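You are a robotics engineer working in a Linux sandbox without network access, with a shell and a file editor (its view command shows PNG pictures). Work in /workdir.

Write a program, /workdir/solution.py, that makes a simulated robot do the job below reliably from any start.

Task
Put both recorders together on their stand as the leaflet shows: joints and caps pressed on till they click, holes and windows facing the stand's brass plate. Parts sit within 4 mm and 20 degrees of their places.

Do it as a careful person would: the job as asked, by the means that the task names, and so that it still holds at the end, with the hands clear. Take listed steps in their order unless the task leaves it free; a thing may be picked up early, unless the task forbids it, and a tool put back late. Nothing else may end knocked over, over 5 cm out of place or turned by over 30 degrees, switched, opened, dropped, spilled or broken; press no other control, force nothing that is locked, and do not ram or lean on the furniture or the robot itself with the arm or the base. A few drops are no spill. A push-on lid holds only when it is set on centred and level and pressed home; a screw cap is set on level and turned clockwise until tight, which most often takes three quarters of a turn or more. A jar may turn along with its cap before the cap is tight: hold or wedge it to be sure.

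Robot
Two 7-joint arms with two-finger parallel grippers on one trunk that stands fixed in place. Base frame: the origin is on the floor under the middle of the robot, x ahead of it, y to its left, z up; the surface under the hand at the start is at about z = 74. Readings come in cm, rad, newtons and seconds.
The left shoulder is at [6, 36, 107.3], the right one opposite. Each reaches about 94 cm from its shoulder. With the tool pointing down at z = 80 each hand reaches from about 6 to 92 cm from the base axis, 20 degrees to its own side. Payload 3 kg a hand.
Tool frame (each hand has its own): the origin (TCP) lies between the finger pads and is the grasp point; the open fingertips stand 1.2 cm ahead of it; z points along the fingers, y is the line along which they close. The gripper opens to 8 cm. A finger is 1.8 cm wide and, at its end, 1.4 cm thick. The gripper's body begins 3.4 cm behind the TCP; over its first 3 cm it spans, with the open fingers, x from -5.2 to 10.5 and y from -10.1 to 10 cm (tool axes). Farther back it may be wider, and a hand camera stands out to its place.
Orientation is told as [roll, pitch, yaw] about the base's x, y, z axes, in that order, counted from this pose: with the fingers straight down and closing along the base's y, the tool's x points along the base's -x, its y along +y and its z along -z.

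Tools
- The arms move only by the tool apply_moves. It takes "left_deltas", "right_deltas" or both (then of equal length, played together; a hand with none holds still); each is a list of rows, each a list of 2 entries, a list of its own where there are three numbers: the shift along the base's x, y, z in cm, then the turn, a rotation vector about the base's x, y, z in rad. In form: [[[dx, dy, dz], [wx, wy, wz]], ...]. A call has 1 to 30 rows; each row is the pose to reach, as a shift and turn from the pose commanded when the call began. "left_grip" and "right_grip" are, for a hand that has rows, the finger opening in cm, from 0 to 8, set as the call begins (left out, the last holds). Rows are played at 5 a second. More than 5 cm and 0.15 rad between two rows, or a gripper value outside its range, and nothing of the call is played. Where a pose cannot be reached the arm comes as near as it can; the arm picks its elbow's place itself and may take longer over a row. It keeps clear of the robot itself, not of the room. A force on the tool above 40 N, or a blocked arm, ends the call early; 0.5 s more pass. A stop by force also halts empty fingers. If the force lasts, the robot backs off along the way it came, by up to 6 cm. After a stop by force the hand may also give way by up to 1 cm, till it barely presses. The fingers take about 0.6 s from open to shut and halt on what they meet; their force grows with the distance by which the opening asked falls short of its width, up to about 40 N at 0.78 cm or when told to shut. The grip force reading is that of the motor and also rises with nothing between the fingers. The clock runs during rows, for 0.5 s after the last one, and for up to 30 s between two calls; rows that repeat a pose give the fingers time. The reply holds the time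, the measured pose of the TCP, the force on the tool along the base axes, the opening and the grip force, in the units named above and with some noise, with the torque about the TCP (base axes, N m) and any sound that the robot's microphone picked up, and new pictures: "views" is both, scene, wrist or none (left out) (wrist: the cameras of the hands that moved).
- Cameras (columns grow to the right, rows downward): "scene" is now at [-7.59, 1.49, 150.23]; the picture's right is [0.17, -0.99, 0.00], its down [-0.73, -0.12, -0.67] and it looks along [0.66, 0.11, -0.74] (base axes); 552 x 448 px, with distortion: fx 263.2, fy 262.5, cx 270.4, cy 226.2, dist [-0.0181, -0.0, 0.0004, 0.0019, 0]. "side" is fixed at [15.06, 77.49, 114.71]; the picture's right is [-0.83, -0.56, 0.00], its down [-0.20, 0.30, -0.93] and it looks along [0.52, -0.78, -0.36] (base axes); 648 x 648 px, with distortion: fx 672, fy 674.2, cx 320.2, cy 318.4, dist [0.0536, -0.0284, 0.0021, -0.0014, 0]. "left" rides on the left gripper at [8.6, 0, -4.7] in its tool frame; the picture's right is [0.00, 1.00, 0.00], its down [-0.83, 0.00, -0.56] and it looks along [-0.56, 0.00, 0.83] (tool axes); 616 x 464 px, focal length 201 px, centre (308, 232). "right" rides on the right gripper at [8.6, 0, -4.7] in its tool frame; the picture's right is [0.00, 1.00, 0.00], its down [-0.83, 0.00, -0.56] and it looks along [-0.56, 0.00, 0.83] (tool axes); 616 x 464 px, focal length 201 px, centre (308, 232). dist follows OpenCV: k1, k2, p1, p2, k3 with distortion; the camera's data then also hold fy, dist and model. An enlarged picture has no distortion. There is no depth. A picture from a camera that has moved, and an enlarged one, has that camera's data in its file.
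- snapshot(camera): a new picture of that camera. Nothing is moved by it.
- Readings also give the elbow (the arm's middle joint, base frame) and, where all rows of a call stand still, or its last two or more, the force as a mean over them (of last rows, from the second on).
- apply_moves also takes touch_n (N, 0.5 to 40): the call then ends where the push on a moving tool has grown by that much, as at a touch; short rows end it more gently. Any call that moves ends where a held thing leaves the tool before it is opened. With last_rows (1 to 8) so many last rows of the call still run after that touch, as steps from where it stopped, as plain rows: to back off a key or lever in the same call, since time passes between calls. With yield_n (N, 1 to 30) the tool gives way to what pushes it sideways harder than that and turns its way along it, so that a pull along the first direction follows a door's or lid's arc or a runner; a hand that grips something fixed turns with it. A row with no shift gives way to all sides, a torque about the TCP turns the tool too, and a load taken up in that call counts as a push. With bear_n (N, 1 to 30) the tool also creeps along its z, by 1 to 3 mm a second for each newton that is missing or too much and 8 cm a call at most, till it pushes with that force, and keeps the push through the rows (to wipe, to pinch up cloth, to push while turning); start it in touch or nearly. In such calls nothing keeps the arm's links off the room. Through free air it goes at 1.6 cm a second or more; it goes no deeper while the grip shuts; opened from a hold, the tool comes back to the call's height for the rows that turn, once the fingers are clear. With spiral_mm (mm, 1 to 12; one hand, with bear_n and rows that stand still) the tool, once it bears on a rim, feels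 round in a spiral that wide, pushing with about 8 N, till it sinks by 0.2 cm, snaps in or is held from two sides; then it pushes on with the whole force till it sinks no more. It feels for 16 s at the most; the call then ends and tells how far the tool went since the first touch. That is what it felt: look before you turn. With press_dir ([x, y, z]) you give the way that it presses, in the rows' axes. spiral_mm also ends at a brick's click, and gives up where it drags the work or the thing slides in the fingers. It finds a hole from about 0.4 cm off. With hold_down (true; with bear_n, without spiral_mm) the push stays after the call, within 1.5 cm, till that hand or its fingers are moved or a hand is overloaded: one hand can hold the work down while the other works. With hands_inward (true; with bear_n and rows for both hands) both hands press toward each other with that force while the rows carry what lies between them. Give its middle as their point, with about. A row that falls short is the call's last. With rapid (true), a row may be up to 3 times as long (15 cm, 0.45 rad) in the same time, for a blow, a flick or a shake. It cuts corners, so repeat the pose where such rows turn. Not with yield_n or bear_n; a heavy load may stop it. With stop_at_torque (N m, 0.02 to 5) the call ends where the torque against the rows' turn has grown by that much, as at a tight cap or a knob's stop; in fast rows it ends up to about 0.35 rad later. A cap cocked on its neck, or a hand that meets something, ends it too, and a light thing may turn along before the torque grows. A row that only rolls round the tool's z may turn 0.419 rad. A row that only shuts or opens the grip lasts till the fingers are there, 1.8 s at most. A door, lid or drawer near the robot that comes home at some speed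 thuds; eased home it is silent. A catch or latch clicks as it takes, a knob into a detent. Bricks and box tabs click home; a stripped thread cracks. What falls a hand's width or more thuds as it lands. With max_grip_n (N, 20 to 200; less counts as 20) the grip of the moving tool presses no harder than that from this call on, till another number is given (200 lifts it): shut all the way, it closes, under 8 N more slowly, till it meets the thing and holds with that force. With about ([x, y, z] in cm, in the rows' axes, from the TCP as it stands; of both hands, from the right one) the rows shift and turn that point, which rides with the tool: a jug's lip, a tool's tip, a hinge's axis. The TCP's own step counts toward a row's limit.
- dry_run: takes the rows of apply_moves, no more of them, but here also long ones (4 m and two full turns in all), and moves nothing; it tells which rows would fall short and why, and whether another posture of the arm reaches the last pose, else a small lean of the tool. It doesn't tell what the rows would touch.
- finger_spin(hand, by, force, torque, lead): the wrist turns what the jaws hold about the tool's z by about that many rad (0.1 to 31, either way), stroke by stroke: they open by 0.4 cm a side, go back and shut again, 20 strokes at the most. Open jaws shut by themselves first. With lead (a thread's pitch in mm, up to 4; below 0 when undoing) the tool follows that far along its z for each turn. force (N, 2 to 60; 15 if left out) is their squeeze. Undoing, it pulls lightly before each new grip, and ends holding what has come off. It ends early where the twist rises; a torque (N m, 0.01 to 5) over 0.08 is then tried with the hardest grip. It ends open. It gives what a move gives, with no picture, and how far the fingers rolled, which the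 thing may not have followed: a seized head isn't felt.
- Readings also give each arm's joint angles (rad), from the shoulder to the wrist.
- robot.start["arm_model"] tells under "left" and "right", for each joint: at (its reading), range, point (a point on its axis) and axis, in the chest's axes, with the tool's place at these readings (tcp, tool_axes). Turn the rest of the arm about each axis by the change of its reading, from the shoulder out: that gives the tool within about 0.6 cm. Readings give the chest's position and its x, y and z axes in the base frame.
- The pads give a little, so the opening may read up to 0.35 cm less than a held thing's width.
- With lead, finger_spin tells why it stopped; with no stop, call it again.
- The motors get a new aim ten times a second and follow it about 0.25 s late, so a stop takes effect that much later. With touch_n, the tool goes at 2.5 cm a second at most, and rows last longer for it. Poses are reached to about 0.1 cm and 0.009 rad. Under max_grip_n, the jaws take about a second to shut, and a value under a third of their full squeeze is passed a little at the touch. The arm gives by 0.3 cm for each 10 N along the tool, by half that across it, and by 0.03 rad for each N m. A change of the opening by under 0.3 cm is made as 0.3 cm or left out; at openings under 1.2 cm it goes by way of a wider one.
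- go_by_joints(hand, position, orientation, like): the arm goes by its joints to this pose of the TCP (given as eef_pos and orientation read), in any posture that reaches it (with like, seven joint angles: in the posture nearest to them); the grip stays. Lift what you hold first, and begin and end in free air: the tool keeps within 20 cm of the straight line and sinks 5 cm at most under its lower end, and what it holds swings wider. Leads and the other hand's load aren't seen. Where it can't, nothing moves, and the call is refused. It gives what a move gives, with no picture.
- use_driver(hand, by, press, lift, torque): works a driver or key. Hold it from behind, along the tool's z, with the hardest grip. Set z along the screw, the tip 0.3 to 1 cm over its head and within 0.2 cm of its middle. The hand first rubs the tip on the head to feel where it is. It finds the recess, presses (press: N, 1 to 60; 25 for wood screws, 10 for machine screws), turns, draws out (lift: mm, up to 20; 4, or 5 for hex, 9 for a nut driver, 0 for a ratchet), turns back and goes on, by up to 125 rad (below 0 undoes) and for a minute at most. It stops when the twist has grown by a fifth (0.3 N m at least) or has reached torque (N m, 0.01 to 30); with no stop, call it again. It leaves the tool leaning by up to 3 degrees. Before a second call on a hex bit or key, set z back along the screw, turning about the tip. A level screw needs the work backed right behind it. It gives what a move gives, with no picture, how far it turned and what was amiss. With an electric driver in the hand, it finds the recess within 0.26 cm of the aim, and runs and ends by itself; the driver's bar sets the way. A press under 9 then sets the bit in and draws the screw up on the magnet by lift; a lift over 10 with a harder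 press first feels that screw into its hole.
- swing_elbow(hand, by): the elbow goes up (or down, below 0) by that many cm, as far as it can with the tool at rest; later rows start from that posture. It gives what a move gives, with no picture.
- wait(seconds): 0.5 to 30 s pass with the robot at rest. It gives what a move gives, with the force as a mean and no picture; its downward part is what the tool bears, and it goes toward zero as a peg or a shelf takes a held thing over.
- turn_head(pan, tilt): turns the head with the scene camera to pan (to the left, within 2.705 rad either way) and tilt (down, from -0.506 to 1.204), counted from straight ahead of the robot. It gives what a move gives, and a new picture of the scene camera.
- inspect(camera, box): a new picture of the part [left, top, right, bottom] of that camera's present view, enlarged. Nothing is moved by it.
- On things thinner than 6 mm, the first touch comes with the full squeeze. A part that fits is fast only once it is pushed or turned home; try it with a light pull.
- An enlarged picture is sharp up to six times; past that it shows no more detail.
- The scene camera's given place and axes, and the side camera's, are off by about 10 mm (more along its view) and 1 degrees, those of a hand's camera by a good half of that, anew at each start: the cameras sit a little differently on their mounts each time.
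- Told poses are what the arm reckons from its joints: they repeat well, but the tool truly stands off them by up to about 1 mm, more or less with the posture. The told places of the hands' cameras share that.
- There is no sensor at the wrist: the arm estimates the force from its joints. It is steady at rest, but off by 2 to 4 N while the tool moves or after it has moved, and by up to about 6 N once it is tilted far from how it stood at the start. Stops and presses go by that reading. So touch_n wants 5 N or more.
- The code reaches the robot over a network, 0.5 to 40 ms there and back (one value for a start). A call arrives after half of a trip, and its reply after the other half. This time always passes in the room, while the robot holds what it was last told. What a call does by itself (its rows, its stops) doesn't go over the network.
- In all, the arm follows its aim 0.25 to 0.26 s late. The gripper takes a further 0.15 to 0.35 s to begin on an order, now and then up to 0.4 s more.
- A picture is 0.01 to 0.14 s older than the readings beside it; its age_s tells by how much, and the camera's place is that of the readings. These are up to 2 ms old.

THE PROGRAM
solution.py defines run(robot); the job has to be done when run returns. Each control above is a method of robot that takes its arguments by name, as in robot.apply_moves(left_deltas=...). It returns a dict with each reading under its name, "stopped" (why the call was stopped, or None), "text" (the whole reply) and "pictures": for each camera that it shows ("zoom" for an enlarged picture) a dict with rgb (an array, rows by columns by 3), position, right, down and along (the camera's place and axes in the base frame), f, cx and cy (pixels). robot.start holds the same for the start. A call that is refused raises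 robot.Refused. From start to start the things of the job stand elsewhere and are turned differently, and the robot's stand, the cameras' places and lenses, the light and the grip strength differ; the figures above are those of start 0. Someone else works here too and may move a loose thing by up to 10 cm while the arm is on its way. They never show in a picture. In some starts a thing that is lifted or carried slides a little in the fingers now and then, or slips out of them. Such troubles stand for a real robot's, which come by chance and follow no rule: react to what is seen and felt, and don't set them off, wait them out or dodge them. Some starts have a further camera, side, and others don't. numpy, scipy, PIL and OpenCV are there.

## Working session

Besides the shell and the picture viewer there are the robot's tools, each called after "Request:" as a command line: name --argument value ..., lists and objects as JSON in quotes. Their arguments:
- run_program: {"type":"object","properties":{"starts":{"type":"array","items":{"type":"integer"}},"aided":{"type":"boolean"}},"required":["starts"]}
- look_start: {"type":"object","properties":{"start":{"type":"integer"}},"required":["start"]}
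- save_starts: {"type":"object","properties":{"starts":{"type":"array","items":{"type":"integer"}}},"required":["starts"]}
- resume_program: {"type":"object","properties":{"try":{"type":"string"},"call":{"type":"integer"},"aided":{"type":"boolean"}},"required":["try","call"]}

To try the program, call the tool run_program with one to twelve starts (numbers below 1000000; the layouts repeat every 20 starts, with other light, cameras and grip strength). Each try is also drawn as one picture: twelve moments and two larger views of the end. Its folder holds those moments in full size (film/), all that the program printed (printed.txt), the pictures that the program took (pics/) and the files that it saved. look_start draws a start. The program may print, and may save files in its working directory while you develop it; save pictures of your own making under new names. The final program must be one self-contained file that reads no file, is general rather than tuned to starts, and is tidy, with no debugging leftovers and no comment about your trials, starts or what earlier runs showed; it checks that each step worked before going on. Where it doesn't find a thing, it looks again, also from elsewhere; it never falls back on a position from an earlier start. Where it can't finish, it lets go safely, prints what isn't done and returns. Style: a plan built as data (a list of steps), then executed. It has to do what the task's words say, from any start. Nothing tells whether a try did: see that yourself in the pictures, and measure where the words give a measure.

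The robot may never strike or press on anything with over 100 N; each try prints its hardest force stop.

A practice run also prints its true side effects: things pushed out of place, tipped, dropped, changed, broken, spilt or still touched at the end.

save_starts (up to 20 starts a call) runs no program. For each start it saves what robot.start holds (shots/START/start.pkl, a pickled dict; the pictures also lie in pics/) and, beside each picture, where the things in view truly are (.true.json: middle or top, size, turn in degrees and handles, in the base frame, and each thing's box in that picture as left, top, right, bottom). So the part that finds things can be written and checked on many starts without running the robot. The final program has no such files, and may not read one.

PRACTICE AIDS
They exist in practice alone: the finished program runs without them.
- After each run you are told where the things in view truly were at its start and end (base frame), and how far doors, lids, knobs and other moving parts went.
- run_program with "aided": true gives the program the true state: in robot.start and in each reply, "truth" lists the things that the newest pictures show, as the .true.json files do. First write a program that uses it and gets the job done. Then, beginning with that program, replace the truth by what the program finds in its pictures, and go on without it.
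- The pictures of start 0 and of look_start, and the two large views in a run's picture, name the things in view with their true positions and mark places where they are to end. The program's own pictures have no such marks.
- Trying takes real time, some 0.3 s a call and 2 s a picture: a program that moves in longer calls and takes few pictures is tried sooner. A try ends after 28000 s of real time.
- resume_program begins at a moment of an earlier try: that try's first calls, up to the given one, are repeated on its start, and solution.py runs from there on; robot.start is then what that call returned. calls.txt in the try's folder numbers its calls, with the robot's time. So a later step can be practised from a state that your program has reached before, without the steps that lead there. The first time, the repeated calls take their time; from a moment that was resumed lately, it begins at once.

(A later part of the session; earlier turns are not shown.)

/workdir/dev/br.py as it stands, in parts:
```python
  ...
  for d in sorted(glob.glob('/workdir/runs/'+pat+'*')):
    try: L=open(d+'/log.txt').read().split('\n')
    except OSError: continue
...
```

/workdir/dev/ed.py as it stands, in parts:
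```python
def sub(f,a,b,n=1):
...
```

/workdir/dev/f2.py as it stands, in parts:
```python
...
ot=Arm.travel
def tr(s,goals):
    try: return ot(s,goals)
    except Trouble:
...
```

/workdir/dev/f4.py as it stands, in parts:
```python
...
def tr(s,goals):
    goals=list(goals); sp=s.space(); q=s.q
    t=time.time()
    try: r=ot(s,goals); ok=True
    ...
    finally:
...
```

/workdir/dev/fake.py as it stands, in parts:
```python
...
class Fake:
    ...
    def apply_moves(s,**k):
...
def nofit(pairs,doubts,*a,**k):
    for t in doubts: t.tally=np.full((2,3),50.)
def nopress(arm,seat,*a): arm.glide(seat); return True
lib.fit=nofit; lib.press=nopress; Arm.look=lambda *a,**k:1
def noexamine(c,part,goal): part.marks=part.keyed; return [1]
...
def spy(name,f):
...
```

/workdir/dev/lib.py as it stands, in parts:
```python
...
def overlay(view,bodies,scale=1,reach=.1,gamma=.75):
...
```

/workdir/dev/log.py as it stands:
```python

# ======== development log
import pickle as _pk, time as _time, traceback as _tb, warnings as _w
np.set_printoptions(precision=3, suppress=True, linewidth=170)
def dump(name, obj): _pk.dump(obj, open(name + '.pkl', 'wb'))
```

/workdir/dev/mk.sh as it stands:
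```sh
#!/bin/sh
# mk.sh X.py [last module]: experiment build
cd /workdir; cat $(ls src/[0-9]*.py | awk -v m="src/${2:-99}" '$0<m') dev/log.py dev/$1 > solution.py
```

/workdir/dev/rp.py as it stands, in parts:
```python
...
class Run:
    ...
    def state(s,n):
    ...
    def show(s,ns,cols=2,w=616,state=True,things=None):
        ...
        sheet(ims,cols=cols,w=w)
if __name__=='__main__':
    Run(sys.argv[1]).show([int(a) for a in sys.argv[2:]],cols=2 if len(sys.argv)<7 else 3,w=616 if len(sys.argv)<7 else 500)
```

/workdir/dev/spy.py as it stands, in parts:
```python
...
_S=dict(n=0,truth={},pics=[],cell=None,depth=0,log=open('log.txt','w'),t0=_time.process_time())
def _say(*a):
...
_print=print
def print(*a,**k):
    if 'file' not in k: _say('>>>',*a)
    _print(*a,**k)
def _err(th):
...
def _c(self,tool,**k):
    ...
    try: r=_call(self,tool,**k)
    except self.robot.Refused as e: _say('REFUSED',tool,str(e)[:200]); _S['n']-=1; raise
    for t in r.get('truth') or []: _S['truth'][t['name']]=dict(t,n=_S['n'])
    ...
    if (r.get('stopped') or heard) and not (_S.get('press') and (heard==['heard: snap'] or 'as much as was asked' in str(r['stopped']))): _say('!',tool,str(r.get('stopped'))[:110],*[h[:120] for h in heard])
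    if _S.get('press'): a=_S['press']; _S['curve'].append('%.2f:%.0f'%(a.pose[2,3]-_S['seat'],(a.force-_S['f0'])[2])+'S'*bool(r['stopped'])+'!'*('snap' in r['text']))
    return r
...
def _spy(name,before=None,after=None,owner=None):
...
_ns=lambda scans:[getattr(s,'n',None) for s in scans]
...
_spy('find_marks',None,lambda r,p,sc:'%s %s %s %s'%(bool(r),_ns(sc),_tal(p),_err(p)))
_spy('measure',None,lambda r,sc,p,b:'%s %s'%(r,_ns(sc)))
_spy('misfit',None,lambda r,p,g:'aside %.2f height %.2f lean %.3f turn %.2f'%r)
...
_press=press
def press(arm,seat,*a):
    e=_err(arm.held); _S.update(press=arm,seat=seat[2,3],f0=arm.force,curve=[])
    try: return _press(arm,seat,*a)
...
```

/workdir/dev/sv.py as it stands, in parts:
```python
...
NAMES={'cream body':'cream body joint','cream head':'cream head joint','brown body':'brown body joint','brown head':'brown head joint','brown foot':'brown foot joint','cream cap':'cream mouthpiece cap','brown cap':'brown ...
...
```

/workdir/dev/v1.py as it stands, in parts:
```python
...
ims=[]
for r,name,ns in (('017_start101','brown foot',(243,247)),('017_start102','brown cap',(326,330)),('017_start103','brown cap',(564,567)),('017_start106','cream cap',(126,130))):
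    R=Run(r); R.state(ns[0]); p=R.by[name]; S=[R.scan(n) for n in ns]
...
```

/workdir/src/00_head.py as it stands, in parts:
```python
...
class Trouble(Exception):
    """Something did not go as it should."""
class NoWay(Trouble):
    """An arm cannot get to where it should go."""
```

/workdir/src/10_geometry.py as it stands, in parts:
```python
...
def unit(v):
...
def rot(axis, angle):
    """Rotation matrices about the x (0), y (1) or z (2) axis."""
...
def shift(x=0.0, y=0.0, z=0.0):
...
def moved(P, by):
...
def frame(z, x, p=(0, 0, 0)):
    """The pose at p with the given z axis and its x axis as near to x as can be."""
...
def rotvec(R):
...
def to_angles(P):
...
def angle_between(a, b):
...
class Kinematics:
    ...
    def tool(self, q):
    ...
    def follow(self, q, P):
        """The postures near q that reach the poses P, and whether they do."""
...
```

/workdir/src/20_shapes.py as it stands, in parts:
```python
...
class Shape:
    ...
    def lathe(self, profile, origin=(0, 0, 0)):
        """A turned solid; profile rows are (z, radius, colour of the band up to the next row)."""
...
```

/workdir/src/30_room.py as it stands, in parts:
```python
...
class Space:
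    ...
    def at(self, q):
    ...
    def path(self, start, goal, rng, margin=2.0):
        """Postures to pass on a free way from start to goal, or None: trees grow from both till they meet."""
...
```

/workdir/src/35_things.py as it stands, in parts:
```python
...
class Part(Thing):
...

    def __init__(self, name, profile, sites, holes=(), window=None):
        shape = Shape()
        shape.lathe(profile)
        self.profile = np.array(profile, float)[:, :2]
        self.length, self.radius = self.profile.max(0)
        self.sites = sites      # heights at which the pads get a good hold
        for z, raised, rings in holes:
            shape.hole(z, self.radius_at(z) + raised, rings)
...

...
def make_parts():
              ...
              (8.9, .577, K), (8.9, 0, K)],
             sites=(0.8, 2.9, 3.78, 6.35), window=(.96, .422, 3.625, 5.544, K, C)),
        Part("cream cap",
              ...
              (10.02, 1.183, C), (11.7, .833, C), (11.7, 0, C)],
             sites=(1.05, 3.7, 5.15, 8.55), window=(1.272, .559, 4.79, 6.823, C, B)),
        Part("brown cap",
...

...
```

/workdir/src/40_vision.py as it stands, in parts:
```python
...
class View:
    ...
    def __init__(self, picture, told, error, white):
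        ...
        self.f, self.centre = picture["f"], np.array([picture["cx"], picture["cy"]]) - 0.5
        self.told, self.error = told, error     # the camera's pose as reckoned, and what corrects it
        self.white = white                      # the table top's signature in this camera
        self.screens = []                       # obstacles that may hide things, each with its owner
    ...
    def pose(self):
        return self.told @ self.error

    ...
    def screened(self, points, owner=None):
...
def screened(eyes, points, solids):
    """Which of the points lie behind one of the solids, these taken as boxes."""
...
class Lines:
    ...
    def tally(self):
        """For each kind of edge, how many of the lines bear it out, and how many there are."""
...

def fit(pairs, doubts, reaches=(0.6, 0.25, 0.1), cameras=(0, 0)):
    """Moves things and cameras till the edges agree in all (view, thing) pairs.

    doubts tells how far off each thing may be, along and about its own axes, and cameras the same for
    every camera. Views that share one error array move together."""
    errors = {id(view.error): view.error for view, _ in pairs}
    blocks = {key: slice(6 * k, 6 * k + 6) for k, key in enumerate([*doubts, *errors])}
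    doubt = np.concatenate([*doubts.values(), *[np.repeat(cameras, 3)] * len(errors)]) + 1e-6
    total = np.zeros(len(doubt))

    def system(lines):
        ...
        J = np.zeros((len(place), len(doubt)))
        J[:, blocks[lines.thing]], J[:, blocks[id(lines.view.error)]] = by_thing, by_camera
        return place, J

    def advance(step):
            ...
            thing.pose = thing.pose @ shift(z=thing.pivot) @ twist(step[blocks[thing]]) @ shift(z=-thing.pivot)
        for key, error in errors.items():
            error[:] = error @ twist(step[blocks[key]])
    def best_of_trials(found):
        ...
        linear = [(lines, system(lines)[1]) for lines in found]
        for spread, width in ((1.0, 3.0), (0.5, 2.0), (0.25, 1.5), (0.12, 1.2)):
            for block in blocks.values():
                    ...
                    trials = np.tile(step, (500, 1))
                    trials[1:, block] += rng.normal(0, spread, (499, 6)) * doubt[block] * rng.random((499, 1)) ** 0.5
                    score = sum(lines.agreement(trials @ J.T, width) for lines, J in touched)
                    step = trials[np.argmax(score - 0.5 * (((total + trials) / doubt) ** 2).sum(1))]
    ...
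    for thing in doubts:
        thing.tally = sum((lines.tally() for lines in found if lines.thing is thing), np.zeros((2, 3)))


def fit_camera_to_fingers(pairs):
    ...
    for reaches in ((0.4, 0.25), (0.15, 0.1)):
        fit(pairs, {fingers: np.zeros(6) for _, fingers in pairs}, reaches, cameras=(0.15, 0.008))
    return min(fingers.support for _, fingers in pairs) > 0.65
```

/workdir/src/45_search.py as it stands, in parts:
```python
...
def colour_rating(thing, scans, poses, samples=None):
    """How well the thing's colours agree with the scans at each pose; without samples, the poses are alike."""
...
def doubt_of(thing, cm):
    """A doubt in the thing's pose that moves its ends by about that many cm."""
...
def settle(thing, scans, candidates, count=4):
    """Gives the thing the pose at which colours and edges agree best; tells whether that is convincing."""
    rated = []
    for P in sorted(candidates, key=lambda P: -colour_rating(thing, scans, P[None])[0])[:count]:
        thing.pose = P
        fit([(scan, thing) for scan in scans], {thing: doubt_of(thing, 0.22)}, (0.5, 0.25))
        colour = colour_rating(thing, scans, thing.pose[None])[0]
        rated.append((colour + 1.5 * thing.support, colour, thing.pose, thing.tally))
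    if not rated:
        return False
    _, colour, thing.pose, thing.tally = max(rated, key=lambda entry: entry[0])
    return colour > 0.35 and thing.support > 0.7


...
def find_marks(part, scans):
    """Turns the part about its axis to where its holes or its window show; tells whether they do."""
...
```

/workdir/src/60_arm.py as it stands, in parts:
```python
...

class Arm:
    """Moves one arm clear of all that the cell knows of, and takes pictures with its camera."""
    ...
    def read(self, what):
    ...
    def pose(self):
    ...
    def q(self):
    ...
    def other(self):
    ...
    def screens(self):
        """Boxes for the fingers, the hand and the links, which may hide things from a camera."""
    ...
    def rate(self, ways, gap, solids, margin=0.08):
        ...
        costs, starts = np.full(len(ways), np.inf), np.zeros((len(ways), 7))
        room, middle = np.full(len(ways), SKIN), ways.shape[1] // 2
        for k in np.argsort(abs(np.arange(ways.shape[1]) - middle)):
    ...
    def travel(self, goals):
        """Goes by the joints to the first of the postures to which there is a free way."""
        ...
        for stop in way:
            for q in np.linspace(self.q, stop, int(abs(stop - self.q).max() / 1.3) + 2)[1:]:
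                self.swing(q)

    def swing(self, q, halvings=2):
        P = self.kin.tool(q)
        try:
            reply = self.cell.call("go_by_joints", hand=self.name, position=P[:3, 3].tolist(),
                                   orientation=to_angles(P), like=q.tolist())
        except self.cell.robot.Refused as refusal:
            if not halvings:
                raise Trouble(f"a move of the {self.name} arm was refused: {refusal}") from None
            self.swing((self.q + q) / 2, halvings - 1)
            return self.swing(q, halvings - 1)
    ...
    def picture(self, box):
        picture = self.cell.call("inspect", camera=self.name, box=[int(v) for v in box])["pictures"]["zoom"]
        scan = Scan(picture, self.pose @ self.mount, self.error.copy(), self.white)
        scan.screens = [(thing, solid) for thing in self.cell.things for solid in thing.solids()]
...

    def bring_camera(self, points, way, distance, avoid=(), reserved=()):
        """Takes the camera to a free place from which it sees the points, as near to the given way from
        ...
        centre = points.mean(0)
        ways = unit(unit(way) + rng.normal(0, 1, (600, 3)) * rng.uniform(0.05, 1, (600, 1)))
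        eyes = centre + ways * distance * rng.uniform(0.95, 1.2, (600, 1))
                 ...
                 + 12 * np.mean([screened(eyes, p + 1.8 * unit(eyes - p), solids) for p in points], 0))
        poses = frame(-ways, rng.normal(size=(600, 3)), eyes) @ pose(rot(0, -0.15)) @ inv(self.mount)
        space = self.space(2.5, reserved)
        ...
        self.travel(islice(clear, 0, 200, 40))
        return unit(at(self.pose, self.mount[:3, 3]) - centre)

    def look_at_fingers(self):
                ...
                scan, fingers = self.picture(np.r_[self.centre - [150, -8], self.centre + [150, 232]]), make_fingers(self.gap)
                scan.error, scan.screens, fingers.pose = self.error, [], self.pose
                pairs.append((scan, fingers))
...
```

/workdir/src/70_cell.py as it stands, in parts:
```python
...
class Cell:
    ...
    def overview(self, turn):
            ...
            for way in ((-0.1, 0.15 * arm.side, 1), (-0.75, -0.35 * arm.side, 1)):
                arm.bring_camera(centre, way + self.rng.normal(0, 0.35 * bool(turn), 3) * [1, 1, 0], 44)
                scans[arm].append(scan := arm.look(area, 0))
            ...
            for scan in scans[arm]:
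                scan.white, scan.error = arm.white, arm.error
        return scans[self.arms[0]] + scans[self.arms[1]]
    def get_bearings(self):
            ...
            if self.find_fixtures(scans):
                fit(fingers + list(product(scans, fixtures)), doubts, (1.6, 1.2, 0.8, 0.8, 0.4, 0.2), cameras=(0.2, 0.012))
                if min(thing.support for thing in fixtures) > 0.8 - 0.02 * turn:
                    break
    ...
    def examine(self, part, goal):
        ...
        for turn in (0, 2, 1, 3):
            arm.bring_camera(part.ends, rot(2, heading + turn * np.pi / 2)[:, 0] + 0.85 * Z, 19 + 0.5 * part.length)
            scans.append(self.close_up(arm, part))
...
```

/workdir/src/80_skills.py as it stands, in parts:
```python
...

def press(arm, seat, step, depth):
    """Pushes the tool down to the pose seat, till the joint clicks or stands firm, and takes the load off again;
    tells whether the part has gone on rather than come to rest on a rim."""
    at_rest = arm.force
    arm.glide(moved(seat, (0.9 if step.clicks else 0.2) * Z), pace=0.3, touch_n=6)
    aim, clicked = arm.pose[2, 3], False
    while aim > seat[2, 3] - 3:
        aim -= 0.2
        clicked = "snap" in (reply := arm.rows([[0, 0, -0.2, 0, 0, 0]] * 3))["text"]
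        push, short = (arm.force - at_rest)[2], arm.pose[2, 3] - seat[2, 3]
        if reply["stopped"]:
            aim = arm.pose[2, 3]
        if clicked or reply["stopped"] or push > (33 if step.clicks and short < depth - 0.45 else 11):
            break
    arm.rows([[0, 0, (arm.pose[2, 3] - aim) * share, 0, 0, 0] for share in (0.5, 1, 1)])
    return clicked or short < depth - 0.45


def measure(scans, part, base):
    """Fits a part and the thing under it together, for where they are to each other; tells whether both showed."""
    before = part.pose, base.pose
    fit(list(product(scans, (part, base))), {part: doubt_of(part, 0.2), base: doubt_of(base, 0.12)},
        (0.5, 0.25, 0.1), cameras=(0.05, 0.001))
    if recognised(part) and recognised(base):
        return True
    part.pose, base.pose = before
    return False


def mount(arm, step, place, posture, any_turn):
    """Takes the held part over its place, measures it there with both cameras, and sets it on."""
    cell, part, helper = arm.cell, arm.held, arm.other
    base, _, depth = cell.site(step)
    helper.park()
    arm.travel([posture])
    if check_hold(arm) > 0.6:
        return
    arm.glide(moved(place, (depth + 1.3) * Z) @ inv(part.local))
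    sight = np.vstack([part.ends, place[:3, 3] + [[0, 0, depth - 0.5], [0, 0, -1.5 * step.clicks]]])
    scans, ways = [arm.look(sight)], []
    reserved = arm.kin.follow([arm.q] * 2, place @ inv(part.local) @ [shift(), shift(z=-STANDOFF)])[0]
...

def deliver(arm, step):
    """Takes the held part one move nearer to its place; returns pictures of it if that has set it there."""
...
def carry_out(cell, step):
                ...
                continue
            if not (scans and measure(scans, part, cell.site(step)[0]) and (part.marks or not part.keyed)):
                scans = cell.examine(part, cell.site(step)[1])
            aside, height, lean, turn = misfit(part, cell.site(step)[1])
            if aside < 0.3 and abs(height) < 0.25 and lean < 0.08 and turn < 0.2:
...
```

Request:
resume_program --try "runs/017_start105" --call 264

```text
start 105: the program ran to its end; ended at 382 s after 2 calls; force stops 1, the hardest at 40 N; side effects: rec foot is still touched; picture: runs/018_start105/film.png
truly, at the start (base frame, cm): recorder stand middle [65.1, 0.9, 76.9], turned -14.0 degrees; cream body joint middle [75.0, -31.9, 76.4], turned -99.0 degrees; brown foot joint middle [82.0, 34.0, 77.5], turned 73.0 degrees; cream head joint middle [80.8, -21.7, 76.4], turned -99.0 degrees; cream mouthpiece cap middle [82.5, -27.3, 75.7], turned 177.0 degrees; brown body joint middle [75.6, 31.7, 76.6], turned -115.0 degrees; brown head joint middle [76.0, 21.6, 76.7], turned -115.0 degrees; brown mouthpiece cap middle [76.5, -26.7, 76.0], turned -171.0 degrees; descant parts board middle [73.9, 27.5, 75.3], turned -115.0 degrees; sopranino parts board middle [76.1, -26.0, 75.2], turned -99.0 degrees
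truly, at the end (base frame, cm): recorder stand middle [65.1, 1.0, 76.9], turned -14.0 degrees; cream body joint middle [70.1, 0.5, 85.0], turned -15.0 degrees; brown foot joint middle [60.5, 3.0, 82.5], turned 38.0 degrees; cream head joint middle [70.1, 0.5, 96.6], turned -15.0 degrees; cream mouthpiece cap middle [70.1, 0.5, 100.2], turned 166.0 degrees; brown body joint middle [75.6, 31.7, 76.6], turned -115.0 degrees; brown head joint middle [76.0, 21.6, 76.7], turned -115.0 degrees; brown mouthpiece cap middle [76.5, -26.6, 76.0], turned -171.0 degrees; descant parts board middle [73.9, 27.5, 75.3], turned -115.0 degrees; sopranino parts board middle [76.1, -25.9, 75.2], turned -99.0 degrees; recorder leaflet middle [101.2, 1.3, 87.3], turned -91.0 degrees
truly, parts that move: closet door slides from 0 (shut) to 880 (open) mm: 880 at the start, 880 to 880 on the way, 880 at the end
{'left_eef_pos': [50.04, 19.81, 87.3], 'left_orientation': [-1.288, 0.225, 0.435], 'left_force': [-0.7, 3.5, 1.5], 'left_moment': [0.05, 0.35, 0.11], 'left_finger_gap': 4.03, 'left_grip_force': 0.0, 'left_elbow': [22.29, 31.1, 135.19]}
clock: 379.7
left_eef_pos: [50.35, 20.29, 82.31]
left_orientation: [-1.264, 0.237, 0.442]
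left_force: [1.4, 3.5, 0.7]
left_mean force: [-0.6, 1.41, 7.01]
left_moment: [0.0, 0.37, -0.1]
left_finger_gap: 4.03
left_grip_force: 0.1
left_joint angles: [0.483, 0.475, -0.456, 2.522, 1.967, 1.382, -1.063]
left_elbow: [26.29, 29.4, 131.99]
right_eef_pos: [60.43, 2.99, 84.58]
right_orientation: [-0.003, -0.005, 0.033]
right_force: [2.0, 0.9, 0.0]
right_mean force: [1.87, 1.85, 2.51]
right_moment: [0.03, 0.33, 0.0]
right_finger_gap: 2.58
right_grip_force: 43.2
right_joint angles: [0.672, 0.651, -0.054, 1.733, 0.04, 0.756, 0.567]
right_elbow: [26.4, -20.4, 127.49]
left joints allow a turn about the tool's z of: [2.618, -3.142]
the left tool went since the first touch: [0.27, 0.48, -0.14]
chest position: [0.0, 0.01, 107.29]
chest axes: [[1.0, 0.0, -0.0001], [0.0, 1.0, -0.0001], [0.0001, 0.0001, 1.0]]
[50.35, 20.28, 82.39] [1.1, 1.0, 1.9]
```

Request:
resume_program --try "runs/017_start103" --call 445

```text
start 103: the program ran to its end; ended at 651 s after 2 calls; force stops 0; side effects: rec head is still touched; picture: runs/019_start103/film.png
truly, at the start (base frame, cm): recorder stand middle [59.4, 8.4, 76.9], turned 0.0 degrees; cream body joint middle [61.1, -28.1, 76.4], turned -78.0 degrees; brown foot joint middle [66.2, 16.9, 75.4], turned -15.0 degrees; cream head joint middle [62.8, -16.5, 76.4], turned -78.0 degrees; cream mouthpiece cap middle [70.0, -20.8, 75.7], turned 159.0 degrees; brown body joint middle [59.8, 36.4, 76.6], turned -102.0 degrees; brown head joint middle [62.5, 26.6, 76.7], turned -102.0 degrees; brown mouthpiece cap middle [52.8, -16.6, 76.0], turned -120.0 degrees; descant parts board middle [59.2, 31.9, 75.3], turned -102.0 degrees; sopranino parts board middle [59.9, -22.2, 75.2], turned -78.0 degrees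; recorder leaflet middle [87.0, 2.3, 87.3], turned -87.0 degrees
truly, at the end (base frame, cm): recorder stand middle [59.4, 8.4, 76.9], turned 0.0 degrees; cream body joint middle [64.4, 9.2, 85.0], turned 3.0 degrees; brown foot joint middle [54.4, 9.2, 79.5], turned -2.0 degrees; cream head joint middle [64.4, 9.2, 96.6], turned 0.0 degrees; cream mouthpiece cap middle [64.4, 9.2, 100.2], turned 178.0 degrees; brown body joint middle [54.5, 9.4, 90.1], turned 4.0 degrees; brown head joint middle [54.2, 9.0, 105.0], turned -3.0 degrees; brown mouthpiece cap middle [52.8, -16.5, 76.0], turned -120.0 degrees; sopranino parts board middle [59.9, -22.1, 75.2], turned -78.0 degrees; descant parts board middle [59.2, 32.1, 75.3], turned -101.0 degrees; recorder leaflet middle [87.0, 2.3, 87.3], turned -87.0 degrees
truly, parts that move: closet door slides from 0 (shut) to 880 (open) mm: 880 at the start, 880 to 880 on the way, 880 at the end
{'left_eef_pos': [54.08, 8.64, 104.28], 'left_orientation': [0.0, 1.302, -1.519], 'left_force': [2.3, 0.4, 2.0], 'left_moment': [-0.06, -0.05, 0.19], 'left_finger_gap': 2.37, 'left_grip_force': 37.4, 'left_elbow': [15.01, 9.27, 123.8]}
clock: 650.1
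left_eef_pos: [54.12, 8.91, 104.29]
left_orientation: [0.011, 1.302, -1.527]
left_force: [4.3, -1.0, 7.5]
left_mean force: [2.24, -0.03, 8.18]
left_moment: [-0.05, -0.19, 0.14]
left_finger_gap: 2.37
left_grip_force: 37.2
left_joint angles: [-1.609, -0.897, 2.129, 1.531, -0.354, 1.812, -1.063]
left_elbow: [14.0, 8.91, 123.61]
right_eef_pos: [38.48, -3.02, 92.65]
right_orientation: [-1.976, -0.161, 2.084]
right_force: [-2.7, -5.6, 6.4]
right_mean force: [-1.59, -6.16, 4.99]
right_moment: [-0.4, 0.95, 0.2]
right_finger_gap: 3.99
right_grip_force: 0.1
right_joint angles: [-0.417, 1.096, 0.85, 2.761, 2.512, 2.075, 0.773]
right_elbow: [36.5, -42.71, 116.88]
left joints allow a turn about the tool's z of: [2.793, -2.618]
the left tool went since the first touch: [0.02, 0.3, 0.0]
chest position: [-0.0, -0.0, 107.31]
chest axes: [[1.0, 0.0, 0.0001], [0.0, 1.0, 0.0], [-0.0001, 0.0, 1.
[54.12, 8.91, 104.29] [4.3, -1.0, 8.1]
```

```bash
cd /workdir/dev; cat > sp.py <<'E'
def run(robot):
    r=robot.start; print(r['right_eef_pos'],r['right_force'])
    z=[[[0,0,0],[0,0,0]]]
    r=robot.apply_moves(right_deltas=z*5,bear_n=10,spiral_mm=2,press_dir=[0,0,-1]); print(r['clock'],r['stopped'],r['right_eef_pos'],r['right_force'],[l for l in r['text'].split('\n') if 'touch' in l])
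    r=robot.apply_moves(right_deltas=z*4); print(r['right_eef_pos'],r['right_force'])
E
sh mk.sh sp.py
```

```text
(no output)
```

Request:
resume_program --try "runs/017_start105" --call 264

```text
start 105: the program ran to its end; ended at 375 s after 2 calls; force stops 0; side effects: rec foot is still touched; picture: runs/020_start105/film.png
truly, at the start (base frame, cm): recorder stand middle [65.1, 0.9, 76.9], turned -14.0 degrees; cream body joint middle [75.0, -31.9, 76.4], turned -99.0 degrees; brown foot joint middle [82.0, 34.0, 77.5], turned 73.0 degrees; cream head joint middle [80.8, -21.7, 76.4], turned -99.0 degrees; cream mouthpiece cap middle [82.5, -27.3, 75.7], turned 177.0 degrees; brown body joint middle [75.6, 31.7, 76.6], turned -115.0 degrees; brown head joint middle [76.0, 21.6, 76.7], turned -115.0 degrees; brown mouthpiece cap middle [76.5, -26.7, 76.0], turned -171.0 degrees; descant parts board middle [73.9, 27.5, 75.3], turned -115.0 degrees; sopranino parts board middle [76.1, -26.0, 75.2], turned -99.0 degrees
truly, at the end (base frame, cm): recorder stand middle [65.1, 0.9, 76.9], turned -14.0 degrees; cream body joint middle [70.1, 0.5, 85.0], turned -15.0 degrees; brown foot joint middle [60.5, 3.0, 79.5], turned 38.0 degrees; cream head joint middle [70.1, 0.5, 96.6], turned -15.0 degrees; cream mouthpiece cap middle [70.1, 0.5, 100.2], turned 166.0 degrees; brown body joint middle [75.6, 31.7, 76.6], turned -115.0 degrees; brown head joint middle [76.0, 21.6, 76.7], turned -115.0 degrees; brown mouthpiece cap middle [76.5, -26.6, 76.0], turned -171.0 degrees; descant parts board middle [73.9, 27.5, 75.3], turned -115.0 degrees; sopranino parts board middle [76.1, -25.9, 75.2], turned -99.0 degrees; recorder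 leaflet middle [101.2, 1.3, 87.3], turned -91.0 degrees
[60.44, 3.02, 84.58] [2.4, 2.3, 2.8]
373.6 stopped in row 5 (right hand): it sank and bears again, or is held from two sides; the commanded pose is now the measured one [60.42, 2.99, 81.54] [0.7, 0.5, 1.0] ['the right tool went since the first touch: [-0.03, -0.02, -3.0]']
[60.41, 2.99, 81.54] [0.8, 0.4, 1.2]
```

```bash
cd /workdir/dev; cat > /tmp/e.py <<'E'
import sys; sys.path.insert(0,'/workdir/dev')
from ed import sub
# --- per-view slack
sub('40','''        self.told, self.error = told, error     # the camera's pose as reckoned, and what corrects it
''','''        self.told, self.error = told, error     # the camera's pose as reckoned, and what corrects its mount
        self.slack = np.eye(4)                  # what corrects this one picture
''')
sub('40','return self.told @ self.error','return self.told @ self.error @ self.slack')
sub('40','''def fit(pairs, doubts, reaches=(0.6, 0.25, 0.1), cameras=(0, 0)):
    """Moves things and cameras till the edges agree in all (view, thing) pairs.

    doubts tells how far off each thing may be, along and about its own axes, and cameras the same for
    every camera. Views that share one error array move together."""
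    errors = {id(view.error): view.error for view, _ in pairs}
    blocks = {key: slice(6 * k, 6 * k + 6) for k, key in enumerate([*doubts, *errors])}
    doubt = np.concatenate([*doubts.values(), *[np.repeat(cameras, 3)] * len(errors)]) + 1e-6
''','''def fit(pairs, doubts, reaches=(0.6, 0.25, 0.1), mounts=(0, 0), slack=(0.12, 0.002)):
    """Moves things and cameras till the edges agree in all (view, thing) pairs; returns the covariance.

    doubts tells how far off each thing may be, along and about its own axes; mounts tells the same for
    each camera's mount, and slack for each of several views."""
    errors = {id(view.error): (view.error, mounts) for view, _ in pairs}
    errors.update({id(view.slack): (view.slack, slack if len(dict(pairs)) > 1 else (0, 0)) for view, _ in pairs})
    blocks = {key: slice(6 * k, 6 * k + 6) for k, key in enumerate([*doubts, *errors])}
    doubt = np.concatenate([*doubts.values(), *(np.repeat(size, 3) for _, size in errors.values())]) + 1e-6
''')
sub('40','''        J[:, blocks[lines.thing]], J[:, blocks[id(lines.view.error)]] = by_thing, by_camera
''','''        J[:, blocks[lines.thing]] = by_thing
        J[:, blocks[id(lines.view.error)]] = J[:, blocks[id(lines.view.slack)]] = by_camera
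''')
sub('40','for key, error in errors.items():','for key, (error, _) in errors.items():')
sub('40','''                    trials[1:, block] += rng.normal(0, spread, (499, 6)) * doubt[block] * rng.random((499, 1)) ** 0.5
''','''                    varied = rng.random((499, 6)) < rng.uniform(0.15, 1, (499, 1))
                    trials[1:, block] += rng.normal(0, spread, (499, 6)) * doubt[block] * varied
''')
sub('40','((1.0, 3.0), (0.5, 2.0), (0.25, 1.5), (0.12, 1.2))','((1.2, 3.0), (1.0, 2.0), (0.4, 1.5), (0.15, 1.2))')
sub('40','''for lines in found if lines.thing is thing), np.zeros((2, 3)))
''','''for lines in found if lines.thing is thing), np.zeros((2, 3)))
    return inv(H)
''')
sub('40','reaches, cameras=(0.15, 0.008))','reaches, mounts=(0.15, 0.008), slack=(0, 0))')
sub('45','''    rated = []
    for P in sorted(candidates, key=lambda P: -colour_rating(thing, scans, P[None])[0])[:count]:
        thing.pose = P
        fit([(scan, thing) for scan in scans], {thing: doubt_of(thing, 0.22)}, (0.5, 0.25))
        colour = colour_rating(thing, scans, thing.pose[None])[0]
        rated.append((colour + 1.5 * thing.support, colour, thing.pose, thing.tally))
    if not rated:
        return False
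    _, colour, thing.pose, thing.tally = max(rated, key=lambda entry: entry[0])
    return colour > 0.35 and thing.support > 0.7
''','''    def use(slacks):
        for scan, slack in zip(scans, slacks):
            scan.slack = slack

    rated, before = [], [scan.slack for scan in scans]
    for P in sorted(candidates, key=lambda P: -colour_rating(thing, scans, P[None])[0])[:count]:
        thing.pose = P
        use(slacks := np.array(before))
        fit([(scan, thing) for scan in scans], {thing: doubt_of(thing, 0.22)}, (0.5, 0.25))
        colour = colour_rating(thing, scans, thing.pose[None])[0]
        rated.append((colour + 1.5 * thing.support, colour, thing.pose, thing.tally, slacks))
    if not rated:
        return False
    _, colour, thing.pose, thing.tally, slacks = max(rated, key=lambda entry: entry[0])
    convincing = colour > 0.35 and thing.support > 0.7
    use(slacks if convincing and isinstance(thing, Part) and len(scans) < 4 else before)
    return convincing
''')
sub('60','self.error.copy(), self.white)','self.error, self.white)')
sub('60','scan.error, scan.screens, fingers.pose = self.error, [], self.pose','scan.screens, fingers.pose = [], self.pose')
sub('70','scan.white, scan.error = arm.white, arm.error','scan.white = arm.white')
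sub('70','(1.6, 1.2, 0.8, 0.8, 0.4, 0.2), cameras=(0.2, 0.012))','''(1.6, 1.2, 0.8, 0.8, 0.4, 0.2),
                    mounts=(0.2, 0.012), slack=(0, 0))''')
# --- beak
sub('35','holes=(), window=None):','holes=(), window=None, beak=None):')
sub('35','''        shape.lathe(profile)
        self.profile''','''        shape.lathe(profile)
        if beak:                # above this height it is not round
            shape.cones = [cone for cone in shape.cones if cone[3] < beak]
            shape.creases = shape.creases[shape.creases[:, 2] < beak]
        self.profile''')
sub('35','5.544, K, C)),','5.544, K, C), beak=7.5),')
sub('35','6.823, C, B)),','6.823, C, B), beak=10.0),')
# --- camera placing
f='/workdir/src/60_arm.py'; s=open(f).read(); i=s.index('    def bring_camera'); j=s.index('        poses = frame(-ways')
s=s[:i]+'''    def bring_camera(self, points, distance, rating, reserved=()):
        """Takes the camera to a free place from which it sees the points, above all the first of them;
        rating gives a cost for each way from them to the camera."""
        rng, points = self.cell.rng, np.atleast_2d(points)
        ways = unit(rng.normal(size=(5000, 3)))
        eyes = points.mean(0) + ways * distance * rng.uniform(0.95, 1.25, (5000, 1))
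        solids = self.cell.solids() + self.other.screens()
        hidden = [screened(eyes, point + 1.8 * unit(eyes - point), solids) for point in points]
        costs = rating(ways) + 12 * hidden[0] + 10 * np.mean(hidden, 0)
        best = np.argsort(costs * rng.uniform(0.3, 1, 5000))[:900]
        ways, eyes, costs = ways[best], eyes[best], costs[best]
'''+s[j:].replace('(600, 3)','ways.shape').replace('''        return unit(at(self.pose, self.mount[:3, 3]) - centre)
''','')
s=s.replace('''class Arm:''','''def near_to(way):
    """A rating for the ways to a camera."""
    return lambda ways: 6 * angle_between(ways, way)


class Arm:''')
s=s.replace('''            for q in np.linspace(self.q, stop, int(abs(stop - self.q).max() / 1.3) + 2)[1:]:
                self.swing(q)

    def swing(self, q, halvings=2):
        P = self.kin.tool(q)
        try:
            reply = self.cell.call("go_by_joints", hand=self.name, position=P[:3, 3].tolist(),
                                   orientation=to_angles(P), like=q.tolist())
        except self.cell.robot.Refused as refusal:
            if not halvings:
                raise Trouble(f"a move of the {self.name} arm was refused: {refusal}") from None
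''','''            for q in np.linspace(self.q, stop, int(abs(stop - self.q).max() / 1.3) + 2)[1:]:
                self.swing(q)

    def swing(self, q, halvings=2):
        P = self.kin.tool(q)
        try:
            reply = self.cell.call("go_by_joints", hand=self.name, position=P[:3, 3].tolist(),
                                   orientation=to_angles(P), like=q.tolist())
        except self.cell.robot.Refused as refusal:
            if not halvings:
                raise NoWay(f"a move of the {self.name} arm was refused: {refusal}") from None
''')
open(f,'w').write(s)
sub('70','arm.bring_camera(centre, way + self.rng.normal(0, 0.35 * bool(turn), 3) * [1, 1, 0], 44)','arm.bring_camera(centre, 44, near_to(way + self.rng.normal(0, 0.35 * bool(turn), 3) * [1, 1, 0]))')
sub('70','arm.bring_camera(part.ends, rot(2, heading + turn * np.pi / 2)[:, 0] + 0.85 * Z, 19 + 0.5 * part.length)','''arm.bring_camera([part.middle, *part.ends], 19 + 0.5 * part.length,
                             near_to(rot(2, heading + turn * np.pi / 2)[:, 0] + 0.85 * Z))''')
# --- press, measure, mount
f='/workdir/src/80_skills.py'; s=open(f).read(); i=s.index('def press('); j=s.index('def deliver(')
s=s[:i]+'''def press(arm, seat, step, depth):
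    """Pushes the tool down to the pose seat, till the joint clicks or stands firm, and takes the load off again;
    tells whether the part has gone on rather than come to rest on a rim."""
    def short():
        return arm.pose[2, 3] - seat[2, 3]

    at_rest = arm.force
    arm.glide(moved(seat, (0.9 if step.clicks else 0.2) * Z), pace=0.3, touch_n=6)
    if not step.clicks and short() > 1:
        arm.rows(np.zeros((5, 6)), bear_n=10, spiral_mm=2, press_dir=[0, 0, -1])
    aim, clicked = arm.pose[2, 3], False
    while aim > seat[2, 3] - 3:
        aim -= 0.2
        clicked = "snap" in (reply := arm.rows([[0, 0, -0.2, 0, 0, 0]] * 3))["text"]
        if reply["stopped"]:
            aim = arm.pose[2, 3]
        if clicked or reply["stopped"] or (arm.force - at_rest)[2] > (31 if step.clicks else 9):
            break
    arm.rows([[0, 0, (arm.pose[2, 3] - aim) * share, 0, 0, 0] for share in (0.5, 1, 1)])
    return clicked or short() < depth - 0.4


def measure(scans, part, base, joint):
    """Fits a part and the thing under it together; returns the covariance of their places against each
    other at the joint, or None if they did not both show."""
    before = part.pose, base.pose
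    for scan in scans:
        scan.slack = np.eye(4)
    spread = fit(list(product(scans, (part, base))), {part: doubt_of(part, 0.2), base: doubt_of(base, 0.15)},
                 (0.6, 0.4, 0.2, 0.1))
    if not (recognised(part) and recognised(base)):
        part.pose, base.pose = before
        return None
    J = np.hstack([sign * np.c_[thing.pose[:3, :3], np.cross(thing.pose[:3, :3].T, joint - thing.middle).T]
                   for sign, thing in ((1, part), (-1, base))])
    return J @ spread[:12, :12] @ J.T


def measure_joint(helper, step, sight, reserved):
    """Looks at the held part and its place from the side, and from further sides till it is sure of how they
    stand to each other; returns the pictures."""
    part, base = helper.other.held, helper.cell.site(step)[0]
    scans, sides = [helper.other.look(sight)], []

    def rating(ways):
        level = unit(ways * [1, 1, 0])
        costs = 25 * np.maximum(0, abs(ways[:, 2] - 0.25) - 0.25) + sum(10 / len(sides) * (level @ side) ** 4 for side in sides)
        wanted = part.keyed * (0.5 if part.marks or sides else 4)
        return costs + wanted * np.maximum(0, angle_between(level, part.pose[:3, 0]) - 0.6)

    for count in range(1, 6):
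        helper.bring_camera(sight, 20 + 0.5 * part.length, rating, reserved)
        scans.append(helper.look(sight))
        sides.append(unit((scans[-1].pose[:3, 3] - sight[0]) * [1, 1, 0]))
        if count > 1:
            spread = measure(scans, part, base, sight[0])
            if spread is None and count > 2:
                break
            if spread is not None and np.linalg.eigvalsh(spread).max() < (0.012 * count) ** 2:
                return scans
    raise Trouble(f"the {part.name} and its place could not be measured")


def mount(arm, step, place, posture, any_turn):
    """Takes the held part over its place, measures it there with both cameras, and sets it on."""
    cell, part, helper = arm.cell, arm.held, arm.other
    depth = cell.site(step)[2]
    helper.park()
    arm.travel([posture])
    if check_hold(arm) > 0.6:
        return
    arm.glide(moved(place, (depth + 1.3) * Z) @ inv(part.local))
    sight = np.vstack([place[:3, 3] + np.outer([depth + 0.6, depth - 0.5, -1.5 * step.clicks], Z), part.ends])
    reserved = arm.kin.follow([arm.q] * 2, place @ inv(part.local) @ [shift(), shift(z=-STANDOFF)])[0]
    scans = measure_joint(helper, step, sight, reserved)
    if part.keyed and not part.marks and (find_marks(part, scans) or step.clicks):
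        return
    goal = cell.site(step)[1]
    seat = frame(Z, (part.pose if any_turn else goal)[:3, 0], goal[:3, 3]) @ inv(part.local)
    above = moved(seat, (depth + 0.6) * Z)
    if norm(above[:3, 3] - arm.pose[:3, 3]) > 1.5 or norm(rotvec(above[:3, :3] @ arm.pose[:3, :3].T)) > 0.2:
        return
    if not (arm.glide(above, pace=0.3) and arm.glide(above) and press(arm, seat, step, depth)):
        arm.glide(moved(above, 2 * Z), pace=0.5)
        raise Trouble(f"the {part.name} did not go onto its place")
    let_go(arm)
    part.pose = frame(Z, part.pose[:3, 0], goal[:3, 3])
    return [helper.look(sight), arm.look(sight)]


'''+s[j:]
s=s.replace('''            if not (scans and measure(scans, part, cell.site(step)[0]) and (part.marks or not part.keyed)):
                scans = cell.examine(part, cell.site(step)[1])
''','''            base, goal, _ = cell.site(step)
            if not scans or measure(scans, part, base, goal[:3, 3]) is None or part.keyed and not part.marks:
                cell.examine(part, goal)
''')
open(f,'w').write(s)
f='/workdir/dev/spy.py'
sub(f,"_spy('measure',None,lambda r,sc,p,b:'%s %s'%(r,_ns(sc)))","_spy('measure',None,lambda r,sc,p,b,j:'%s %s'%(r is not None and np.sqrt(np.linalg.eigvalsh(r)),_ns(sc)))")
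sub(f,"_say('REFUSED',tool,str(e)[:200]);","_say('REFUSED',tool,str(e)[:60],k.get('hand')); _S.setdefault('ref',[]).append((_S['n'],k,[(a.kin,a.q,a.gap) for a in self.arms])); dump('ref',[(n,k,[x[1:] for x in v]) for n,k,v in _S['ref']]);")
sub(f,"'%.2f:%.0f'%(a.pose[2,3]-_S['seat'],(a.force-_S['f0'])[2])","'%.2f:%.0f'%(a.pose[2,3]-_S['seat'][2],(a.force-_S['f0'])[2])+('(%.2f)'%norm((a.pose[:3,3]-_S['seat'])[:2]) if not _S['curve'] else '')")
sub(f,"seat=seat[2,3],","seat=seat[:3,3],")
sub(f,"e=_err(arm.held);","e=_err(arm.held)+' off %.2f'%norm((arm.pose-seat)[:2,3]);")
sub(f,"def print(*a,**k):\n    if 'file' not in k: _say('>>>',*a)","def print(*a,**k):\n    if 'file' not in k: _say('>>>',*a,*([[f.name for f in _tb.extract_tb(_sys.exc_info()[2]) if f.name[0]!='_'][1:]] if _sys.exc_info()[0] else []))")
sub('/workdir/dev/fake.py',"    for t in doubts: t.tally=np.full((2,3),50.)","    for t in doubts: t.tally=np.full((2,3),50.)\n    return np.eye(12)*1e-8")
sub('/workdir/dev/fake.py',"Arm.look=lambda *a,**k:1","Arm.look=lambda a,*b,**k:type('S',(),dict(pose=a.pose@a.mount))()")
sub('/workdir/dev/f2.py',"    try: return ot(s,goals)","    goals=list(goals)\n    try: return ot(s,goals)")
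E
python /tmp/e.py; cat > v2.py <<'E'
from rp import *
def redo(r,ns,a,b):
    R=Run(r); R.state(ns[0]); S=[R.scan(n) for n in ns]; p,q=R.by[a],R.by[b]
    sp=measure(S,p,q,p.pose[:3,3]-.7*Z); t=R.pics[ns[-1]]['truth']
    print(r,a,p.tally.ravel(),q.tally.ravel(),(p.middle-t[NAMES[a]]['centre']).round(2),(q.middle-t[NAMES[b]]['centre']).round(2),sp is not None and np.sqrt(np.linalg.eigvalsh(sp)))
    return [overlay(s,[p,q]) for s in S]
if __name__=='__main__':
    for r in ('017_start103','017_start104','017_start102'):
        R=Run(r); ns=[n for n,p in R.pics.items() if p['stack'][-2:]==['mount','look']]; k=0
        L=open(R.d+'/log.txt').read().split('\n')
        for i,l in enumerate(L):
            if 'measure: True' in l and l.count(',')==2:
                nm=lambda l:[k for k in NAMES if k in l][0]
                redo(r,eval(l[l.index('['):]),nm(L[i-2]),nm(L[i-1]))
E
python v1.py | grep -v single; python v2.py
```

```text
017_start101 True [ 76. 136.   0.  92. 141.   0.] left [array([69., 19., 91.]), array([70., 55., 92.])]
017_start102 True [49. 69.  0. 50. 70.  0.] right [array([ 51., -35.,  92.]), array([ 79., -19.,  93.])]
017_start103 True [45. 50.  0. 50. 65.  0.] right [array([ 38., -15.,  93.]), array([ 65., -19.,  93.])]
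017_start106 True [38. 68.  0. 38. 68.  0.] right [array([ 46., -28.,  87.]), array([ 75., -17.,  89.])]
017_start103 cream body [254. 108.  13. 256. 116.  13.] [ 69. 149.   0.  70. 153.   0.] [-0.05 -0.07 -0.04] [-0.04 -0.04 -0.3 ] [0.009 0.011 0.017]
017_start103 cream body [218. 124.   6. 224. 135.   6.] [ 70. 141.   0.  70. 144.   0.] [-0.03 -0.06 -0.02] [-0.06 -0.03 -0.3 ] [0.01  0.011 0.013]
017_start103 cream head [107.  99.   4. 112. 100.   7.] [149.  64.   0. 149.  65.   0.] [-0.04 -0.11 -0.02] [-0.07 -0.   -0.03] [0.009 0.01  0.013]
017_start103 cream cap [20. 66.  0. 20. 67.  0.] [116.  55.   0. 119.  56.   0.] [ 0.02 -0.09 -0.03] [-0.04 -0.12 -0.03] [0.013 0.019 0.021]
017_start103 brown foot [103. 179.   0. 105. 179.   0.] [ 68. 192.   0.  69. 196.   0.] [-0.04 -0.06  0.02] [-0.08  0.04 -0.3 ] [0.008 0.008 0.013]
017_start103 brown foot [106. 139.  16. 112. 140.  16.] [ 66. 227.   0.  66. 239.   0.] [-0.04 -0.01 -0.02] [-0.04  0.02 -0.3 ] [0.008 0.009 0.014]
017_start103 brown body [204. 113.   0. 316. 124.   0.] [ 66. 123.   0.  75. 129.   0.] [-0.05 -0.07 -0.07] [-0.06 -0.04 -0.13] [0.014 0.02  0.031]
017_start103 brown head [48. 58.  0. 60. 59.  0.] [121.   3.   0. 130.   3.   0.] [-0.07 -0.11 -0.  ] [ 0.03 -0.01 -0.12] [0.019 0.028 0.157]
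017_start103 brown head [61. 79.  8. 77. 86.  9.] [68. 20. 13. 70. 22. 16.] [0.   0.01 0.07] [-0.02 -0.25 -0.15] [0.012 0.015 0.031]
017_start103 brown head [51. 48.  0. 58. 50.  0.] [50.  0.  0. 51.  0.  0.] [-0.07 -0.08 -0.02] [-0.11 -0.4  -0.18] [0.014 0.173 0.236]
017_start103 brown head [ 87. 104.  10. 110. 105.  10.] [112.  35.  11. 116.  36.  16.] [-0.09 -0.14 -0.04] [-0.08 -0.3  -0.12] [0.01  0.014 0.014]
017_start103 brown head [64. 59. 10. 84. 68. 10.] [84. 21. 31. 85. 22. 32.] [ 0.02 -0.06  0.09] [-0.31 -0.32 -0.26] [0.014 0.015 0.042]
017_start103 brown cap [44. 65.  0. 45. 65.  0.] [ 95.  51.   0. 114.  52.   0.] [-0.02 -0.05 -0.02] [-0.08 -0.04  0.02] [0.014 0.019 0.026]
017_start104 cream body [246. 150.   0. 248. 169.   0.] [ 46. 174.   0.  46. 176.   0.] [-0.06 -0.16 -0.04] [-0.1  -0.05 -0.3 ] [0.009 0.01  0.014]
017_start104 cream body [275. 140.   0. 285. 141.   0.] [ 49. 158.   0.  49. 162.   0.] [-0.07  0.02 -0.02] [-0.1   0.01 -0.3 ] [0.01  0.011 0.015]
017_start104 cream body [266. 138.  32. 271. 138.  32.] [ 55. 158.   0.  55. 167.   0.] [-0.11 -0.04 -0.02] [-0.1   0.04 -0.3 ] [0.01  0.012 0.014]
017_start104 cream body [271. 147.  30. 279. 149.  30.] [ 50. 164.   0.  50. 165.   0.] [-0.08 -0.04  0.  ] [-0.06  0.03 -0.3 ] [0.011 0.011 0.015]
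017_start104 cream head [103.  80.   0. 115.  82.   0.] [110.  51.   0. 114.  54.   0.] [-0.05 -0.08  0.1 ] [-0.05 -0.09  0.02] [0.009 0.012 0.016]
017_start102 cream body [250. 140.  40. 255. 145.  40.] [ 52. 167.   0.  52. 171.   0.] [ 0.06 -0.09  0.02] [ 0.06 -0.04 -0.3 ] [0.01  0.01  0.013]
017_start102 cream head [ 99.  85.   7. 103.  86.   7.] [142.  50.   0. 144.  54.   0.] [-0.02 -0.07  0.07] [-0.02 -0.08  0.01] [0.01  0.012 0.014]
017_start102 cream cap [22. 46.  0. 23. 46.  0.] [100.  54.   0. 104.  56.   0.] [ 0.   -0.07  0.  ] [-0.09 -0.03 -0.03] [0.014 0.017 0.023]
017_start102 brown foot [104. 166.  31. 105. 171.  35.] [ 65. 234.   0.  66. 239.   0.] [-0.11 -0.04 -0.03] [-0.03 -0.02 -0.3 ] [0.008 0.009 0.015]
017_start102 brown body [244.  92.  67. 269. 120.  80.] [ 55.  97.  16.  64. 108.  16.] [-0.07 -0.11  0.11] [-0.09 -0.04  0.04] [0.012 0.015 0.02 ]
017_start102 brown head [66. 76.  8. 78. 77. 11.] [143.  16.  15. 166.  23.  15.] [-0.   -0.04  0.09] [-0.09 -0.07 -0.01] [0.013 0.017 0.042]
017_start102 brown cap [30. 52.  0. 33. 71.  0.] [ 82.  55.   0. 113.  55.   0.] [-0.03  0.04  0.07] [-0.08 -0.03  0.02] [0.017 0.02  0.023]
```

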